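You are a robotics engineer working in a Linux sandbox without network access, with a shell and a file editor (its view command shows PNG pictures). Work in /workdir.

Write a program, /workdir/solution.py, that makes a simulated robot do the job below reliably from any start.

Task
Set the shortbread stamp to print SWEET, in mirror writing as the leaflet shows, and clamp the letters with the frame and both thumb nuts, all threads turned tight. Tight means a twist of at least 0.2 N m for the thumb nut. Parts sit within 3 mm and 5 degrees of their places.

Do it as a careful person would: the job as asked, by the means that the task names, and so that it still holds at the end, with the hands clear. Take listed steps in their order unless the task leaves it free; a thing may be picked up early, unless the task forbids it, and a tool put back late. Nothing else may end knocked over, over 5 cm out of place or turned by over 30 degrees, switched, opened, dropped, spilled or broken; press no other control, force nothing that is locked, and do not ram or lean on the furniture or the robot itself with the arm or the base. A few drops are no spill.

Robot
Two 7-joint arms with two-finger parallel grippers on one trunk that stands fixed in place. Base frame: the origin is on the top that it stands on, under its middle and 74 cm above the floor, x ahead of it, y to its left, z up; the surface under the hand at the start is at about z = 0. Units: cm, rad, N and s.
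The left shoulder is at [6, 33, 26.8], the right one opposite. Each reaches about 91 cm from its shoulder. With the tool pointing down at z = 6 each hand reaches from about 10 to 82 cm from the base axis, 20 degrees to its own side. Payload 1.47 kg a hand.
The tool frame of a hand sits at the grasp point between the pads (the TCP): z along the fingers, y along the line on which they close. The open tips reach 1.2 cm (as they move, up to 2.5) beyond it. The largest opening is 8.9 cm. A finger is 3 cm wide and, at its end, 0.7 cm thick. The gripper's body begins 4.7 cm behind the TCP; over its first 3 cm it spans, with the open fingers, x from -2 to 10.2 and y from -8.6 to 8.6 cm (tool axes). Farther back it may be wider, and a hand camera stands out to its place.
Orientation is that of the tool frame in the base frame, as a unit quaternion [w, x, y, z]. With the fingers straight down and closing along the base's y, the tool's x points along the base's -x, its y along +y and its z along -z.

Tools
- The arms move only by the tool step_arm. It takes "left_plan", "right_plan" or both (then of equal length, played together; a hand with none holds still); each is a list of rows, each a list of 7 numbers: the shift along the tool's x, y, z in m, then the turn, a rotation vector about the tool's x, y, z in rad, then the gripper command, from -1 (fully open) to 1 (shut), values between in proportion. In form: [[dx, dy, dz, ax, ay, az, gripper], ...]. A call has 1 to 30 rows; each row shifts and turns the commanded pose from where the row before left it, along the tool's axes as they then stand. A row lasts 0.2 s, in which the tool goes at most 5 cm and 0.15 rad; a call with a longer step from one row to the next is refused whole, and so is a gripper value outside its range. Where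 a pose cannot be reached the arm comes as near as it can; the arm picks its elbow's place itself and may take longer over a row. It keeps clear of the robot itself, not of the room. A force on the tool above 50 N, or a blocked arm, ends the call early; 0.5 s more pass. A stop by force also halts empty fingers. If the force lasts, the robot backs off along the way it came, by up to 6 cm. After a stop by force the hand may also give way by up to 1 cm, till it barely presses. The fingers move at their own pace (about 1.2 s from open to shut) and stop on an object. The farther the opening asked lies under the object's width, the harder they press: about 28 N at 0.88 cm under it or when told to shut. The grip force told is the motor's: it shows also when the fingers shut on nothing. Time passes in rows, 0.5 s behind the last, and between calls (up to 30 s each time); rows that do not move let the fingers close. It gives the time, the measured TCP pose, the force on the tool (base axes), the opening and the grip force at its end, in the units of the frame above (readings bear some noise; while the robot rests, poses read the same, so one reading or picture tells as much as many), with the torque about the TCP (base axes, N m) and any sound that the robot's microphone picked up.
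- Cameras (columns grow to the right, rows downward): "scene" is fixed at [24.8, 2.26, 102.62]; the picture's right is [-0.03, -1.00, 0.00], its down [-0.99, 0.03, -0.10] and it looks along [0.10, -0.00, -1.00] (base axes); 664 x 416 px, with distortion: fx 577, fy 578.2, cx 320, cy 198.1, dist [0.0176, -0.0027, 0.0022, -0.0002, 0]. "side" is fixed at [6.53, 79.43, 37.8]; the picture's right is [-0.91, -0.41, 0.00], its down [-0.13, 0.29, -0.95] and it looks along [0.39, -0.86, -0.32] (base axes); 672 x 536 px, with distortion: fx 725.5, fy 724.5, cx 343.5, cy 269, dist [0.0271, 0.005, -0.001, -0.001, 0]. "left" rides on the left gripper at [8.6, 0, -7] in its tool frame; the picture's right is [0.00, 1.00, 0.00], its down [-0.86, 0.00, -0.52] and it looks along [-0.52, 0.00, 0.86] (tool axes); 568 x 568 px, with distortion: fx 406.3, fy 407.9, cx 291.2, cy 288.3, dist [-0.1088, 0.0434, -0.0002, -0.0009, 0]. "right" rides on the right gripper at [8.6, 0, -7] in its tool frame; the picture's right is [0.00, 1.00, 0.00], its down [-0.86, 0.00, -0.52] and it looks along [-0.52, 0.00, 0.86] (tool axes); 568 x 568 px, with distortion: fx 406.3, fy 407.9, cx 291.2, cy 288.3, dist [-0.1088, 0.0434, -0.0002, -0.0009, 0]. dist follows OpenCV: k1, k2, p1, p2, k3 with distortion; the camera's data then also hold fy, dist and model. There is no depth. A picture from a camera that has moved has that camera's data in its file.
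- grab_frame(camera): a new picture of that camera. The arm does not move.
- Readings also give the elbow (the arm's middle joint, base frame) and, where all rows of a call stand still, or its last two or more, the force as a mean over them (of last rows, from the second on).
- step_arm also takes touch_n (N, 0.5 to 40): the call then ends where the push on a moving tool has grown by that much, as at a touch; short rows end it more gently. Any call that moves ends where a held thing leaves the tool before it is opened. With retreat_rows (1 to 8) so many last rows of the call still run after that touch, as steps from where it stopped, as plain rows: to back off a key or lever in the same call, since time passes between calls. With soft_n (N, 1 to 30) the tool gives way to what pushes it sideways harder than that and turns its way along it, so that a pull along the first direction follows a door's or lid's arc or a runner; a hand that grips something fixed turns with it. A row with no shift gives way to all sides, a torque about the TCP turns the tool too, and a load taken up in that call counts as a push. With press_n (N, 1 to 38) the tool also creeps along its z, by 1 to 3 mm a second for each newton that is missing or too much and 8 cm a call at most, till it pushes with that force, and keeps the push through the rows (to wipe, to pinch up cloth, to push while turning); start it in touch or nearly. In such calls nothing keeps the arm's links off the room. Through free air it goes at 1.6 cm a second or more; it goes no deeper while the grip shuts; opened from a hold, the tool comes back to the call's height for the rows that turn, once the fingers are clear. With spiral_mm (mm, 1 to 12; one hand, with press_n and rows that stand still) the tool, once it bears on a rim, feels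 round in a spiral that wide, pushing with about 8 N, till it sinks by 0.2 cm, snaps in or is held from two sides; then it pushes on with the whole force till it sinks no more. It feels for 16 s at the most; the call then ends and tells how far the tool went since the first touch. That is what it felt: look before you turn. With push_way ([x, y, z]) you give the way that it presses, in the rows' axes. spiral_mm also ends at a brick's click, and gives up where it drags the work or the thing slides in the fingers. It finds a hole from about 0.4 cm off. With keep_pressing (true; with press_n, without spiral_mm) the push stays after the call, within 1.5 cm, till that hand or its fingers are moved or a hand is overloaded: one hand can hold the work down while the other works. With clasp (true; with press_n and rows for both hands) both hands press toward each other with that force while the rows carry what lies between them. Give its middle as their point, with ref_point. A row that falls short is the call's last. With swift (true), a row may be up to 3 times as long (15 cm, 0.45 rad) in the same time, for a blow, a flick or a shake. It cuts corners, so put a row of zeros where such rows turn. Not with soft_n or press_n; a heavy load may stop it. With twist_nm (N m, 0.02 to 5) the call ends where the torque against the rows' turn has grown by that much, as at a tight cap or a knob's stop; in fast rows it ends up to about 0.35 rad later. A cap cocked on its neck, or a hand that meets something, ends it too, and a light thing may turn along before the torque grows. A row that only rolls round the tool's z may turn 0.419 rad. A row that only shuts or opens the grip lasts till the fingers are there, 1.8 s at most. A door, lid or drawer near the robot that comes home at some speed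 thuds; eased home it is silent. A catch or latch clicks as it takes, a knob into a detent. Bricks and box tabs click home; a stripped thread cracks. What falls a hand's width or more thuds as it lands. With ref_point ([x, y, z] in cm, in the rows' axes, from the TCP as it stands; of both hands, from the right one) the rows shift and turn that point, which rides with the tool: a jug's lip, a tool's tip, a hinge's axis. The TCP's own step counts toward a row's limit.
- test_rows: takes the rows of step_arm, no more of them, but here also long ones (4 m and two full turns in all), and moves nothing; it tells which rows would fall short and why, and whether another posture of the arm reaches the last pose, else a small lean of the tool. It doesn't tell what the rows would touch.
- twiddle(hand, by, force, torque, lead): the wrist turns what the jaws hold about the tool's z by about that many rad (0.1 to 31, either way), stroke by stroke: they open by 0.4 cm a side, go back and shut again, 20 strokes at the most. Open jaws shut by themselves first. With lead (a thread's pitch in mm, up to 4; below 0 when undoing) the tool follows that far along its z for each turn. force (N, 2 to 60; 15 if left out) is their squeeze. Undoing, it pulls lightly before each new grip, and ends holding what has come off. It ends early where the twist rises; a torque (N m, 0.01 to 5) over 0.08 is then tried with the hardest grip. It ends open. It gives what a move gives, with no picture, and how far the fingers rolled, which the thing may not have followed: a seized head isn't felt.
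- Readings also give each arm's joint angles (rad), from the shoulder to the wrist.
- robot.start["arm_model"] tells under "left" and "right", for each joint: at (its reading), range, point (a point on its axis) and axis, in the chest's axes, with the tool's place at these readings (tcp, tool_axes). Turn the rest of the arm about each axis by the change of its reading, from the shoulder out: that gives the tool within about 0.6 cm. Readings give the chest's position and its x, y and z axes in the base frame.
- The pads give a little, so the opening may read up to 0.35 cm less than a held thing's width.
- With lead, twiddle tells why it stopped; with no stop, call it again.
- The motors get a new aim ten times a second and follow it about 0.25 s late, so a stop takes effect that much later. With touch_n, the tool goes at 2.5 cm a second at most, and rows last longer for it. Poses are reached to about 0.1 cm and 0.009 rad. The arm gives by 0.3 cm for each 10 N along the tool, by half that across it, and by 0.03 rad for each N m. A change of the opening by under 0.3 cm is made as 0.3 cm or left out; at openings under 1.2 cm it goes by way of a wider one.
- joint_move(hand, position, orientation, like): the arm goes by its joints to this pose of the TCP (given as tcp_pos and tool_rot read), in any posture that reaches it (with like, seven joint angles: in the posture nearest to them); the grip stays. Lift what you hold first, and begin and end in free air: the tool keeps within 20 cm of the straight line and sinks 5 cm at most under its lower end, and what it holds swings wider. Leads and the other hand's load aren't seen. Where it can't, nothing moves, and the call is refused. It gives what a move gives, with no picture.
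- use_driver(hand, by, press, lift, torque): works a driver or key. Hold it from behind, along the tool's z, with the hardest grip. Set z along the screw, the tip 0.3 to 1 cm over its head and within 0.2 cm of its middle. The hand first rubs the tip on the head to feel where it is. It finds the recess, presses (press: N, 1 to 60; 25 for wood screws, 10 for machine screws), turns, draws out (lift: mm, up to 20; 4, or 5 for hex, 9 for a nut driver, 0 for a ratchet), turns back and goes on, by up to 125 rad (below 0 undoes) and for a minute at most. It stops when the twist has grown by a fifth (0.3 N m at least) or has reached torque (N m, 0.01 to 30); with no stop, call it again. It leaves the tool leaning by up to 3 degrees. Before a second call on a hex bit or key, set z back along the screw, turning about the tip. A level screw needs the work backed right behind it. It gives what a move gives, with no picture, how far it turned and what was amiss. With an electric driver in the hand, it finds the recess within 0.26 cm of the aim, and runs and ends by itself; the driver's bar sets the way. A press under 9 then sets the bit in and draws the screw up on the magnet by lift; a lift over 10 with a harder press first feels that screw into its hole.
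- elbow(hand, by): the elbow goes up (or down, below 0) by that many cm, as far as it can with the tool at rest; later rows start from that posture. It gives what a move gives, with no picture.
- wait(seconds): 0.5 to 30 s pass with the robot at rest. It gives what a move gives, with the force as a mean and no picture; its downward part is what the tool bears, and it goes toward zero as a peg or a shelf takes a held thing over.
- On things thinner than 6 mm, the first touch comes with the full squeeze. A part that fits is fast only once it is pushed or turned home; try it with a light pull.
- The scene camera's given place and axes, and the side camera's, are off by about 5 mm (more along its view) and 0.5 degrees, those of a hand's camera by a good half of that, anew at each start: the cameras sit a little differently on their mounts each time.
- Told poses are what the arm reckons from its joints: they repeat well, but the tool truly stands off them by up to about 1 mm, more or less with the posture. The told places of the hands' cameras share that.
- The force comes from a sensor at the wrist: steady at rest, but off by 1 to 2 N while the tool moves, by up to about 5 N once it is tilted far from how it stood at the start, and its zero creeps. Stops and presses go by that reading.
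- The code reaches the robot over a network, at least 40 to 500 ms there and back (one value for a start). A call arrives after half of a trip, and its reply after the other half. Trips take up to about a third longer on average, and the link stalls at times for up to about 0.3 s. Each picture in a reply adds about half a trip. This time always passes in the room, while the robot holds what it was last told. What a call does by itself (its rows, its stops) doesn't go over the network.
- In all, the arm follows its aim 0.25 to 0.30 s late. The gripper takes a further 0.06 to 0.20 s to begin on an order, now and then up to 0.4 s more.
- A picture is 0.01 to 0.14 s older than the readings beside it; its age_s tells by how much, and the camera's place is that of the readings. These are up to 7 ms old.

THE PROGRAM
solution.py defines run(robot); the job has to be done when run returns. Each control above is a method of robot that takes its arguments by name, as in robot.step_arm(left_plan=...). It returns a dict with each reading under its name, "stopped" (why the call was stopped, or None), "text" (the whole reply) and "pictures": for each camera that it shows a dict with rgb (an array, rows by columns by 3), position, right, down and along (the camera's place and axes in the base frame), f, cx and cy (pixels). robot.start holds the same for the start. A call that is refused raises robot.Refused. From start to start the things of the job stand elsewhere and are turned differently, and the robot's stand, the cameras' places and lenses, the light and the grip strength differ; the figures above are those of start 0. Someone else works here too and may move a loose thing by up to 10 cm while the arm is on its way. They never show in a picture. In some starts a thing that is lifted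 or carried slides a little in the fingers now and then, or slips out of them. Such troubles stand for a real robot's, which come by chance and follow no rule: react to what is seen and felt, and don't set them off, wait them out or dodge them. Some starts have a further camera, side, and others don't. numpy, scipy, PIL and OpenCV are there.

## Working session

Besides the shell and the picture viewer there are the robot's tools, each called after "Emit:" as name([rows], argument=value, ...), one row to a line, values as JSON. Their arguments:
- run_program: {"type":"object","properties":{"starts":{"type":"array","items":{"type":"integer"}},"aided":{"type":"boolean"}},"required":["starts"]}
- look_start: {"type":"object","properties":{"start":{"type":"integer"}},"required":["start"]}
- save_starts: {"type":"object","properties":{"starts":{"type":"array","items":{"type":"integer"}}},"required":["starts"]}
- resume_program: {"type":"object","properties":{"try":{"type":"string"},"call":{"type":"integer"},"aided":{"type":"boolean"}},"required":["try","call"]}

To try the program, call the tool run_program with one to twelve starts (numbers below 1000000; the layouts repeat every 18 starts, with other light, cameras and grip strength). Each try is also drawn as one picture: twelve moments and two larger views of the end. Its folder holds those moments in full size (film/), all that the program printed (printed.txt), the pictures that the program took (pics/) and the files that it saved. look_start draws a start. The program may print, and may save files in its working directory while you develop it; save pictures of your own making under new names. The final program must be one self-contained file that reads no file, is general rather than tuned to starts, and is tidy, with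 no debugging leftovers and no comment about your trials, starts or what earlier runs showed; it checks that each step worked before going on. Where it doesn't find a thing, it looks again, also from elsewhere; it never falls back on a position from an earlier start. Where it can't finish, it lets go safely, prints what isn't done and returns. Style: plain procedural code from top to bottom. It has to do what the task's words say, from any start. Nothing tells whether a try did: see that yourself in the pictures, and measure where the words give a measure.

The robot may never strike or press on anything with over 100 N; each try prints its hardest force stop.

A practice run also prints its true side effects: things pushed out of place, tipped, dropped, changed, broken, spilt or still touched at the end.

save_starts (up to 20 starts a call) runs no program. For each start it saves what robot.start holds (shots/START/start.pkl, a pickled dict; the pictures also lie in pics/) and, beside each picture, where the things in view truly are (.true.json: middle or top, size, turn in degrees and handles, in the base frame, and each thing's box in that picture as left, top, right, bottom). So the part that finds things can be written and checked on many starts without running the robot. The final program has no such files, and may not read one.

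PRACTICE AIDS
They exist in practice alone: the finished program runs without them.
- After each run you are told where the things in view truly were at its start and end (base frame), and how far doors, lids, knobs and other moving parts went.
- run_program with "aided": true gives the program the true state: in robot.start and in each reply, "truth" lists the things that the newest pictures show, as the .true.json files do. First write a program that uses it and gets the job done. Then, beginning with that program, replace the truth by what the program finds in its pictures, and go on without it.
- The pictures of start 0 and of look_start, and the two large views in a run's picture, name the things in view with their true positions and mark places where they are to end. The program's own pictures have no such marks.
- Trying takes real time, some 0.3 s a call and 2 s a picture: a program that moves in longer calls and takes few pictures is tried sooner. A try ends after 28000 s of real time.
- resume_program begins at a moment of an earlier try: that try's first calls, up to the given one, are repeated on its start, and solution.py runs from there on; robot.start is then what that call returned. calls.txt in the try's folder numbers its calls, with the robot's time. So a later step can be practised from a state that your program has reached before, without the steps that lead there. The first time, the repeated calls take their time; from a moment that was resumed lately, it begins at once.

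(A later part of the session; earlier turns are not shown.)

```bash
            finer, share, _ = fit_edges([view], EDGES[kind], BOXES[kind], pose, slack, (4, 3, 2, 2))
            pose = finer if share > 0.55 else pose
        there = still_there(view, thing) and length((pose - thing["pose"])[:3, 3]) < 0.6
        thing["pose"] = pose
    if not there:
        raise Setback(f"the {name_of(kind)} has moved")


def reach_round(hand, tool):
    """Lower the open fingers to a pose, feeling for anything in their way."""
    glide(hand, raised(tool, HOVER - 0.7), touch_n=4)
    if not glide(hand, tool, 0.25, touch_n=3) and length((tool_pose(hand) - tool)[:3, 3]) > 0.25:
        raise Setback("the fingers met something on their way down")


def take(hand, thing, grasp):
    hover_over(hand, thing, grasp)
    sight(hand, thing)
    tool = tool_for(thing["pose"], grasp)
    reach_round(hand, tool)
    if abs(grip(hand, grasp["width"] - SQUEEZE) - grasp["width"] + 0.05) > 0.25:
        raise Setback(f"the fingers did not shut on the {name_of(thing['kind'])} as they should")
    x, _, z = offset(tool_pose(hand), tool)[:3]
    NOW["held"][hand] = dict(grasp, pose=shift(x, 0, z) @ grasp["pose"])
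    NOW["things"] = all_but(thing)
    glide(hand, raised(NOW["aim"][hand], HOVER), 0.7)


def check_hold(hand, view):
    """See how the held thing sits in the fingers now. Gives how far it has slid and swung."""
    held = NOW["held"][hand]
    kind, tool = held["kind"], view["tool"]
    pivot = shift(*held["pose"][:3, 3])
    slides = [(0, 0)] + list(itertools.product(np.linspace(-0.3, 0.7, 11), np.linspace(-0.2, 0.2, 5)))
    poses = [tool @ shift(z=z) @ pivot @ turn(y=angle) @ inverse(pivot) @ held["pose"]
             for z, angle in slides]
    if kind in COLOUR:
        patch = cut_out(view, COLOUR[kind], poses[0][:3, 3], ())
        costs = [misfit([patch], kind, pose) * (1 + 0.2 * abs(z) + 0.8 * abs(angle))
                 for pose, (z, angle) in zip(poses, slides)]
        poses = [poses[int(np.argmin(costs))]]
    slack = np.abs(np.r_[(0.04, 0.01, 0.06) @ held["pose"][:3, :3] ** 2,
                         (0.003, 0.03, 0.005) @ held["pose"][:3, :3] ** 2])
    if kind not in STROKES:
        slack *= 3
    fits = [fit_edges([view], EDGES[kind], BOXES[kind], pose, slack, (6, 4, 3, 2, 2))
            for pose in poses[::1 + 2 * (len(poses) > 1)]]
    pose, share, _ = max(fits, key=lambda fit: fit[2] * (1.05 if fit is fits[0] else 1))
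    if share < 0.45:
        pose = poses[0]
    slid = offset(tool @ held["pose"], pose)
    held["pose"] = inverse(tool) @ pose
    return length(slid[:3]), length(slid[3:])


def release(hand, pose):
    """Open the fingers, rise clear and note that the thing now lies at this pose."""
    held, NOW["held"][hand] = NOW["held"][hand], None
    NOW["things"].append({"kind": held["kind"], "pose": pose})
    grip(hand, held["width"] + OPENING)
    glide(hand, raised(NOW["aim"][hand], HOVER), 0.7)


def put_down(hand, pose):
    """Set what a hand holds down at a pose, after a look whether the place is still free."""
    held = NOW["held"][hand]
    travel(hand, shift(z=HOVER + 1.5) @ tool_for(pose, held))
    view, planned = look(hand), tool_for(pose, held)
    check_hold(hand, view)
    notice(view)
    if space_between(solid_boxes(dict(held, pose=pose)), NOW["things"]) < 0.5:
        raise Setback("the free spot is taken")
    tool = tool_for(pose, held)
    if not feasible(hand, shift(z=0.3) @ tool):
        tool = planned
    clear = max(0.6, 0.5 + floor_under(pose[:3, 3]) - corners(load_boxes(hand, tool))[..., 2].min())
    if not glide(hand, shift(z=clear) @ tool, 0.4, touch_n=3):
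        if (tool_pose(hand) - tool)[2, 3] > clear + 0.4:
            raise Setback("something is in the way on the free spot")
    else:
        glide(hand, shift(z=-0.6) @ tool, 0.1, touch_n=2.5)
    release(hand, pose)


def relay(thing, suits):
    """Take a thing in any way that works and put it on a free spot: upright and to suit, if may be."""
    grasps = [(hand, grasp) for grasp in any_grasps(thing) for hand in hands_for(thing["pose"][:3, 3])
              if reaches(hand, tool_for(thing["pose"], grasp))]
    spots = free_spots(thing)
    rests = RESTS[:5] if thing["kind"] in STROKES else RESTS[:1]
    for rest, wish in [(RESTS[0], suits)] + [(rest, None) for rest in rests]:
        for hand, grasp in grasps[:24]:
            pose = landing(hand, thing, grasp, rest, spots, wish)
            if pose is not None:
                take(hand, thing, grasp)
                put_down(hand, pose)
                return
    raise Setback(f"the fingers cannot get at the {name_of(thing['kind'])}")


def put_aside(hand):
    """Put what a hand holds on a free spot."""
    thing = in_hands()[0]
    spots = free_spots(thing)[NOW["failures"] // 2:]
    for rest in RESTS:
        pose = landing(hand, thing, NOW["held"][hand], rest, spots)
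        if pose is not None:
            put_down(hand, pose)
            return
    raise Setback(f"there is no room to put the {name_of(thing['kind'])} down")
E
cat > src/p6_job.py <<'E'


# ------------------------------------------------------------------- the job

TIGHTENING_NM = 0.35
TIGHT_NM = 0.26
NUT_LEAD_IN = 0.38  # how far a nut slips over its stud before the thread takes


def the_block():
    if not things_of("block"):
        NOW["look wide"] = True
        raise Setback("the block is not to be seen")
    return things_of("block")[0]


def turner(block_pose, seat):
    """The hand on a stud's side of the block."""
    return "left" if (block_pose @ seat - block_pose)[1, 3] > 0 else "right"


def nut_tool(point, yaw=0.0):
    """The tool pose for turning a nut whose middle is at this point."""
    return hand_down(*point, yaw) @ shift(z=0.08 - finger_reach(NUT_WIDTH))


def holding_tool(block, pose, seat):
    """Where the other hand can hold the block, leaning away from a stud; or None."""
    far_end = pose @ turn(z=0 if seat[0, 3] > 0 else np.pi)
    for depth, x, pitch in itertools.product((1.0, 0.35), (7.8, 9.0, 6.8), (-0.5, -0.35)):
        tool = far_end @ hand_down(-x, 0, -depth, 0, pitch) @ shift(z=-finger_reach(5.0))
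        if (finger_space(tool, 5.0 + OPENING, [block] + seated()) > 0.15
                and reaches(OTHER[turner(pose, seat)], tool)):
            return tool
    return None


def workable(block, pose):
    """Whether every step can be done with the block at this pose."""
    if pose[1, 0] > 0:
        pose = pose @ turn(z=np.pi)
    if lean(pose) > 0.025 or pose[1, 0] > -0.85 or not firm_under("block", pose):
        return False
    for kind, seat in STEPS:
        if kind != "nut":
            tool = tool_for(pose @ seat, mounting_grasps(kind)[0])
            if not any(feasible(hand, tool) for hand in HANDS):
                return False
        elif holding_tool(block, pose, seat) is None or not all(
                feasible(turner(pose, seat), nut_tool((pose @ seat)[:3, 3], yaw)) for yaw in angles(8)):
            return False
    return True


def lay_block():
    """See to it that the block lies flat where both hands can work on it."""
    for _ in range(4):
        block = the_block()
        views = inspect_plate(block)
        for part in seated():
            if part["kind"] in COLOUR and not any(still_there(view, part) for view in views):
                NOW["things"] = all_but(part)
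                raise Setback(f"the {name_of(part['kind'])} has left the block")
        if workable(block, block["pose"]):
            yaw = heading(block["pose"])
            if not seated():
                yaw = yaw % np.pi - np.pi
            set_pose(block, resting("block", shift(*block["pose"][:3, 3]) @ turn(z=yaw)))
            return
        relay(block, lambda pose: workable(block, pose))
    raise Setback("the block does not come to lie as it should")


def direct_way(thing, pose, seat):
    """A hand, a grasp and a twin of the pose with which a part goes straight to its seat; or None."""
    kind, block = thing["kind"], the_block()
    hands = [turner(block["pose"], seat)] if kind == "nut" else hands_for(pose[:3, 3])
    for hand, grasp in itertools.product(hands, mounting_grasps(kind)):
        there = tool_for(block["pose"] @ seat, grasp)
        if not reaches(hand, there):
            continue
        rated = []
        for twin in twins(kind):
            tool, room = tool_for(pose @ twin, grasp), room_for(thing, pose @ twin, grasp)
            if room > 0.2 and reaches(hand, tool):
                roll = abs(posture(hand, tool)[6] - posture(hand, there)[6])
                rated.append((0.05 * roll - min(room, 0.8), pose @ twin))
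        if rated:
            return hand, grasp, min(rated, key=lambda option: option[0])[1]
    return None


def line_up(hand, seat, rise):
    """Bring the held part near its seat and see both in one picture.

    rise is the height over the seat at which it may first touch. Gives the tool pose
    that seats it, or None if it has slid too far in the fingers for that.
    """
    block, held = the_block(), NOW["held"][hand]
    # The frame would hide the block, so it waits on the robot's side of it.
    aside = -5.0 * np.sign(block["pose"][0, 1]) if held["kind"] == "frame" else 0.0
    wait = 2.2 if held["kind"] in STROKES else 1.5
    travel(hand, tool_for(block["pose"] @ shift(0, aside, rise + wait) @ seat, held))
    view = look(hand)
    slid, swung = check_hold(hand, view)
    if not track(view, block):
        raise Setback("the block is not where it was")
    tool = tool_for(block["pose"] @ seat, held)
    in_the_way = held["kind"] in STROKES and finger_space(tool, held["width"]) < 0.05
    if slid > 0.7 or swung > 0.2 or in_the_way:
        return None
    glide(hand, shift(z=rise + wait) @ tool, 1.0)
    return tool


def feel_in(hand, tool, rise, play_cm):
    """Lower a part to its seat; where it meets a rim, feel for the opening. Tells whether it is in."""
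    if glide(hand, shift(z=rise + 0.4) @ tool, 0.3, touch_n=2.5):
        glide(hand, shift(z=-0.5) @ tool, 0.1, touch_n=2)
    for radius in (3, 5, 5):
        height = (tool_pose(hand) - tool)[2, 3]
        if height < play_cm or height > rise + 0.8:
            break
        play(hand, [np.zeros(6)], press_n=6, spiral_mm=radius, push_way=(-tool[2, :3]).tolist())
    miss = (tool_pose(hand) - tool)[:3, 3]
    return -0.45 < miss[2] < play_cm and length(miss[:2]) < 0.9


def insert(hand, seat):
    """Put the held part on the block; a nut gets its first half turn."""
    held, block = NOW["held"][hand], the_block()
    if held["kind"] == "nut":
        seat = shift(seat[0, 3], 0, STUD_HEIGHT - NUT_LEAD_IN + NUT_HALF)
        rise, play_cm = NUT_LEAD_IN, 0.2
    else:
        rise, play_cm = (POCKET_DEPTH, 0.45) if held["kind"] in STROKES else (2.0, 0.6)
    tool = line_up(hand, seat, rise)
    if tool is None or not feel_in(hand, tool, rise, play_cm):
        glide(hand, raised(NOW["aim"][hand], HOVER), 0.7)
        put_aside(hand)
        return
    if held["kind"] == "nut":
        down = -held["pose"][:3, 2]
        play(hand, [np.r_[0, 0, 0, 0.14 * down]] * 26, press_n=4, push_way=down.tolist(),
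             ref_point=held["pose"][:3, 3].tolist())
    pose = tool_pose(hand) @ held["pose"]
    if held["kind"] == "frame":
        # Feeling for the studs may have drawn the block along.
        set_pose(block, shift(*(pose - block["pose"])[:2, 3]) @ block["pose"])
        pose = block["pose"] @ seat
    release(hand, pose)


def twist_borne(hand):
    """Shut the fingers on the nut, turn it a little and give the greatest twist that it bears."""
    settle()
    free, most = reading(hand, "ft_torque")[2], 0.0
    grip(hand, NUT_WIDTH - SQUEEZE)
    for _ in range(16):
        glide(hand, NOW["aim"][hand] @ turn(z=0.02))
        most = max(most, reading(hand, "ft_torque")[2] - free)
        if most > TIGHT_NM:
            break
    grip(hand, NUT_WIDTH + OPENING)
    return most


def twiddle(hand, by):
    """Screw the nut between the fingers down or up. Tells whether the twist stopped that."""
    NOW["reply"] = NOW["robot"].twiddle(hand=hand, by=by, force=15, torque=TIGHTENING_NM + 0.3 * (by < 0),
                                        lead=THREAD_MM * float(np.sign(by)))
    NOW["aim"][hand] = tool_pose(hand)
    NOW["gap"][hand] = float(reading(hand, "finger_gap"))
    return bool(NOW["reply"]["stopped"])


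def tighten(nut, seat):
    """Screw a nut that sits on its stud down and tight while the other hand holds the block."""
    block = the_block()
    hand = turner(block["pose"], seat)
    helper, holding = OTHER[hand], holding_tool(block, block["pose"], seat)
    if holding is None:
        raise Setback("there is no room to hold the block")
    home = (block["pose"] @ seat)[:3, 3]
    nut["pose"] = shift(*home[:2], np.clip(nut["pose"][2, 3], home[2], home[2] + 0.65))
    park(helper)
    grip(hand, NUT_WIDTH + OPENING)
    travel(hand, raised(nut_tool(nut["pose"][:3, 3]), HOVER))
    grip(helper, 5.0 + OPENING)
    travel(helper, raised(holding, HOVER))
    reach_round(helper, holding)
    if abs(grip(helper, 5.0 - SQUEEZE) - 5.0) > 0.35:
        raise Setback("the fingers did not shut on the block as they should")
    sight(hand, nut)
    reach_round(hand, nut_tool(nut["pose"][:3, 3]))
    for _ in range(8):
        left = tool_pose(hand)[2, 3] - nut_tool(home)[2, 3]
        if left < -0.35:
            break
        if twiddle(hand, 15.0):
            if reading(hand, "joint angles")[6] > 2.5:
                glide(hand, NOW["aim"][hand] @ turn(z=-0.7))
            if twist_borne(hand) > TIGHT_NM:
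                nut["tight"] = True
                break
    if "tight" in nut and tool_pose(hand)[2, 3] - nut_tool(home)[2, 3] > 0.3:
        # It has jammed well above the frame: loosen it, so that it can be started anew.
        del nut["tight"]
        twiddle(hand, -8.0)
    nut["pose"] = shift(z=tool_pose(hand)[2, 3] - nut_tool(nut["pose"][:3, 3])[2, 3]) @ nut["pose"]
    for each, width in ((hand, NUT_WIDTH), (helper, 5.0)):
        grip(each, width + OPENING)
        glide(each, raised(NOW["aim"][each], HOVER), 0.7)
    park(helper)


def mount(kind, seat):
    """Do one step of the leaflet, until a close look shows the part in its seat."""
    for _ in range(8):
        thing = find(kind, (the_block()["pose"] @ seat)[:3, 3])
        place = the_block()["pose"] @ seat
        miss = min((offset(place, thing["pose"] @ twin) for twin in twins(kind)),
                   key=lambda miss: abs(miss[5]))
        if kind == "nut" and length(miss[:2]) < 0.4 and length(miss[3:5]) < 0.25:
            if "tight" not in thing or miss[2] > 0.25:
                thing.pop("tight", None)
                tighten(thing, seat)
                continue
        elif length(miss[:2]) > 0.3 or abs(miss[2]) > 0.3 or length(miss[3:]) > (0.03 if kind == "frame" else 0.15):
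            upright = lean(thing["pose"]) < 0.03 and thing.get("level", True)
            way = direct_way(thing, thing["pose"], seat) if upright else None
            if way is None:
                relay(thing, lambda pose: direct_way(thing, pose, seat) is not None)
            else:
                hand, grasp, thing["pose"] = way
                take(hand, thing, grasp)
                insert(hand, seat)
            continue
        thing.update(pose=place, seat=seat)
        return
    raise Setback(f"the {name_of(kind)} does not go into its seat")


def steps_left():
    return [(kind, seat) for kind, seat in STEPS if not any(part["seat"] is seat for part in seated())]


def clear_hands():
    """Free both hands: open and lift the empty ones, and put aside what the others hold."""
    for hand in HANDS:
        if corners(load_boxes(hand, NOW["aim"][hand]))[..., 2].min() < 6:
            if not NOW["held"][hand]:
                grip(hand, min(WIDEST, max(NOW["gap"][hand], float(reading(hand, "finger_gap")) + 0.6)))
            glide(hand, raised(NOW["aim"][hand], HOVER + 1), 0.7)
    for hand in sorted(HANDS, key=lambda hand: NOW["held"][hand] is not None):
        if NOW["held"][hand]:
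            put_aside(hand)
        park(hand)


def let_go():
    """As a last resort, lower what is held until it bears on something and leave it there."""
    for hand in HANDS:
        if NOW["held"][hand]:
            NOW["held"][hand] = None
            glide(hand, shift(z=2 - NOW["aim"][hand][2, 3]) @ NOW["aim"][hand], 0.3, touch_n=3)
            grip(hand, float(reading(hand, "finger_gap")) + OPENING)
            glide(hand, raised(NOW["aim"][hand], 10))


def begin(robot):
    """Take in what the start tells about the arms and their cameras."""
    start = robot.start
    chest = shift(*start["chest position"])
    chest[:3, :3] = np.transpose(start["chest axes"])
    NOW.update({"robot": robot, "reply": start, "arms": start["arm_model"], "chest": chest,
                "things": [], "held": dict.fromkeys(HANDS), "gap": dict.fromkeys(HANDS, WIDEST),
                "aim": {}, "told mount": {}, "mount": {}, "mount fit": dict.fromkeys(HANDS, 0.6),
                "cast": {}, "setbacks": 0, "failures": 0, "look wide": False,
                # Until it is found, the board is thought of as far out of the way.
                "board": shift(300) @ turn(z=-np.pi / 2), "board found": False})
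    for hand in HANDS:
        picture = start["pictures"][hand]
        NOW["aim"][hand] = tool_pose(hand)
        NOW["mount"][hand] = NOW["told mount"][hand] = inverse(tool_pose(hand)) @ told_pose(picture)
        NOW["cast"][hand] = colour_cast(picture)
        refine_mount(hand, picture)


def run(robot):
    begin(robot)
    # "failures" counts the setbacks since the last step that worked.
    while steps_left() and NOW["failures"] < 8 and NOW["setbacks"] < 30:
        try:
            clear_hands()
            survey()
            lay_block()
            for kind, seat in steps_left():
                mount(kind, seat)
                NOW.update({"failures": 0, "look wide": False})
        except (Setback, robot.Refused) as trouble:
            print(f"Looking again: {trouble}.")
            NOW["failures"] += 1
            NOW["setbacks"] += 1
    try:
        clear_hands()
    except (Setback, robot.Refused):
        let_go()
    if steps_left():
        print("Not done: " + ", ".join(name_of(kind) for kind, _ in steps_left()) + ".")
    else:
        print("The stamp is set to print SWEET; the frame is on and both nuts are tight.")
E
cat > dev/dbg.py <<'E'


# ---- development only
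import pickle, time
np.set_printoptions(suppress=True, precision=2, linewidth=200)
LOG = []
OUT = open("trace.txt", "w")
def say(*a): print(NOW["reply"].get("clock"), *a, file=OUT, flush=True)
def D(o): return o * (1, 1, 1, 57.3, 57.3, 57.3)
def P(p): return None if p is None else np.r_[p[:3, 3], np.degrees([heading(p), lean(p)])]
STACK = []
def spy(name, after=None, before=None):
    f = globals()[name]
    def g(*a, **k):
        STACK.append(name); b = before(*a, **k) if before else None
        try: r = f(*a, **k)
        except Setback as e:
            if not getattr(e, "said", 0): say("SETBACK", "/".join(STACK), e); e.said = 1
            raise
        finally: STACK.pop()
        if after: say(name, *after(r, b, *a, **k))
        return r
    globals()[name] = g
_hand_view = hand_view
def hand_view(hand, picture):
    v = _hand_view(hand, picture)
    LOG.append(dict(hand=hand, picture=picture, reply={k: x for k, x in NOW["reply"].items() if k != "pictures"}, truth=NOW.get("truth"), tag="/".join(STACK),
                    things=[dict(x) for x in NOW["things"]], held={h: x and dict(x) for h, x in NOW["held"].items()}))
    return v
def TH(ts): return "; ".join(f"{t['kind']} {P(t['pose']).round(1)} {t.get('misfit', 0):.2f}" for t in ts).replace("  ", " ").replace("  ", " ")
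def IX(): return f"#{len(LOG) - 1}"
spy("survey", lambda r, b: (IX(), TH([t for t in NOW["things"] if "seat" not in t])))
spy("find", lambda r, b, k, n: (IX(), TH([r]), r.get("level"), (r["pose"][:3, 3] - n) if length(r["pose"][:3, 3] - n) < 2 else ""))
spy("inspect_plate", lambda r, b, p: (IX(), p["kind"], P(p["pose"])))
spy("sight", lambda r, b, h, t: (IX(), D(offset(b, t["pose"]))), lambda h, t: t["pose"])
spy("track", lambda r, b, v, t: (IX(), r, D(offset(b, t["pose"]))), lambda v, t: t["pose"])
spy("check_hold", lambda r, b, h, v: (IX(), D(offset(b, NOW["held"][h]["pose"]))), lambda h, v: NOW["held"][h]["pose"])
spy("take", lambda r, b, h, t, g: (h, t["kind"], "gap", reading(h, "finger_gap"), reading(h, "grasp_force"), g["pose"][:3, 3], "q7", reading(h, "joint angles")[6]))
spy("put_down", lambda r, b, h, p: (h, P(p)))
spy("feel_in", lambda r, b, h, t, *a: (r, D(offset(t, tool_pose(h)))))
spy("twist_borne", lambda r, b, h: (round(r, 2), tool_pose(h)[:3, 3]))
for n in ("relay", "put_aside", "line_up", "insert", "tighten", "inspect", "clear_hands", "lay_block", "reach_round", "park"): spy(n)
class Spy:
    def __init__(s, r): s.r = r; s.start = r.start; s.Refused = r.Refused
    def __getattr__(s, name):
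        def call(**kw):
            try: out = getattr(s.r, name)(**kw)
            except s.Refused as e:
                say("   REFUSED", name, e); raise
            if out.get("truth"): NOW["truth"] = out["truth"]
            extra = " | ".join(l for l in out["text"].split("\n") if not l.startswith(("clock", "left_", "right_", "chest", "left joints", "right joints", "taken")))
            extra = extra.replace("the force on the tool changed by as much as was asked; the commanded pose now lies on the row's line, as far along as the tool got", "touch").replace("; the commanded pose is now the measured one", "")
            if extra and not (extra.endswith("touch") and STACK[-1:] in (["feel_in"], ["put_down"])): say("   >", STACK[-1:], name, extra[:300])
            return out
        return call
_run = run
def run(robot):
    t0 = time.time()
    try: _run(Spy(robot))
    finally:
        say("real", round(time.time() - t0), "cpu", round(time.process_time()))
        pickle.dump(dict(log=LOG, now={k: v for k, v in NOW.items() if k not in ("robot", "reply")}), open("log.pkl", "wb"))
E
cat src/p*.py dev/dbg.py > solution.py; python -m pyflakes solution.py 2>/dev/null; df -h /workdir | tail -1; cd dev; python - <<'E'
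from vw import *
L=load('010');NOW['failures']=0
for l in L:
    if l.get('tag','').startswith('seat'):
        v=V(l);h=l['hand'];NOW['held']={k:x and dict(x) for k,x in l['held'].items()};NOW['things']=l['things'];b=NOW['held'][h]['pose'];t0=time.time()
        check_hold(h,v);B=the_block();p=B['pose'];r=track(v,B)
        print(l['tag'],offset(b,NOW['held'][h]['pose'])*(1,1,1,57,57,57),r,offset(p,B['pose'])*(1,1,1,57,57,57),round(time.time()-t0,1))
NOW['things']=L[7]['things'];B=the_block();t0=time.time();print(workable(B,B['pose']),time.time()-t0)
print(posture('right',tool_for(B['pose']@STEPS[-2][1],mounting_grasps('nut')[0])))
for t in NOW['things'][:4]+things_of('nut')[:1]:
    t0=time.time();g=any_grasps(t);t1=time.time();sp=free_spots(t);print(t['kind'],len(g),len(sp),sp[0][:3,3],t1-t0,time.time()-t1,landing('left',t,g[0],RESTS[0],sp) is not None)
E
```

```text
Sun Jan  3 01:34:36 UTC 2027
/dev/vda        252G  2.1G   80G   3% /
seat S [-0.001  0.     0.308  0.     0.254 -0.002] True [-0.078  0.031 -0.045  0.     0.     0.011] 0.1
seat W [ 0.002  0.    -0.003  0.005  0.398 -0.013] True [ 0.016 -0.017 -0.003  0.    -0.    -0.016] 0.1
seat E [ 0.06  -0.    -0.075  0.001  0.276 -0.004] True [-0.011 -0.045 -0.015 -0.    -0.    -0.273] 0.1
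seat E [ 0.024 -0.    -0.161  0.002 -6.77  -0.001] True [ 0.032 -0.014  0.009  0.    -0.    -0.01 ] 0.1
seat T [-0.019  0.    -0.236 -0.005 -0.782  0.025] True [ 0.011 -0.082  0.015 -0.     0.     0.369] 0.1
seat frame [ 0.007 -0.    -0.019  0.145 -0.082 -0.017] True [-0.027 -0.084 -0.011 -0.     0.     0.435] 0.2
seat nut [ 0.005 -0.    -0.007  0.026  0.117  0.   ] True [ 0.053 -0.052  0.008 -0.    -0.    -0.042] 0.1
True 0.05782151222229004
[0.765 0.372 0.    2.06  0.001 0.719 0.752]
block 2 17 [40.722  6.184  3.2  ] 0.15683817863464355 0.32622361183166504 True
frame 2 10 [33.79   0.105  0.5  ] 0.13921856880187988 0.21048903465270996 True
T 16 20 [33.677 10.105  1.4  ] 1.3054537773132324 0.3099658489227295 True
E 16 20 [33.677 10.105  1.4  ] 1.2339222431182861 0.31239891052246094 True
nut 47 20 [33.7    8.105  0.55 ] 3.560323476791382 0.3594803810119629 True
```

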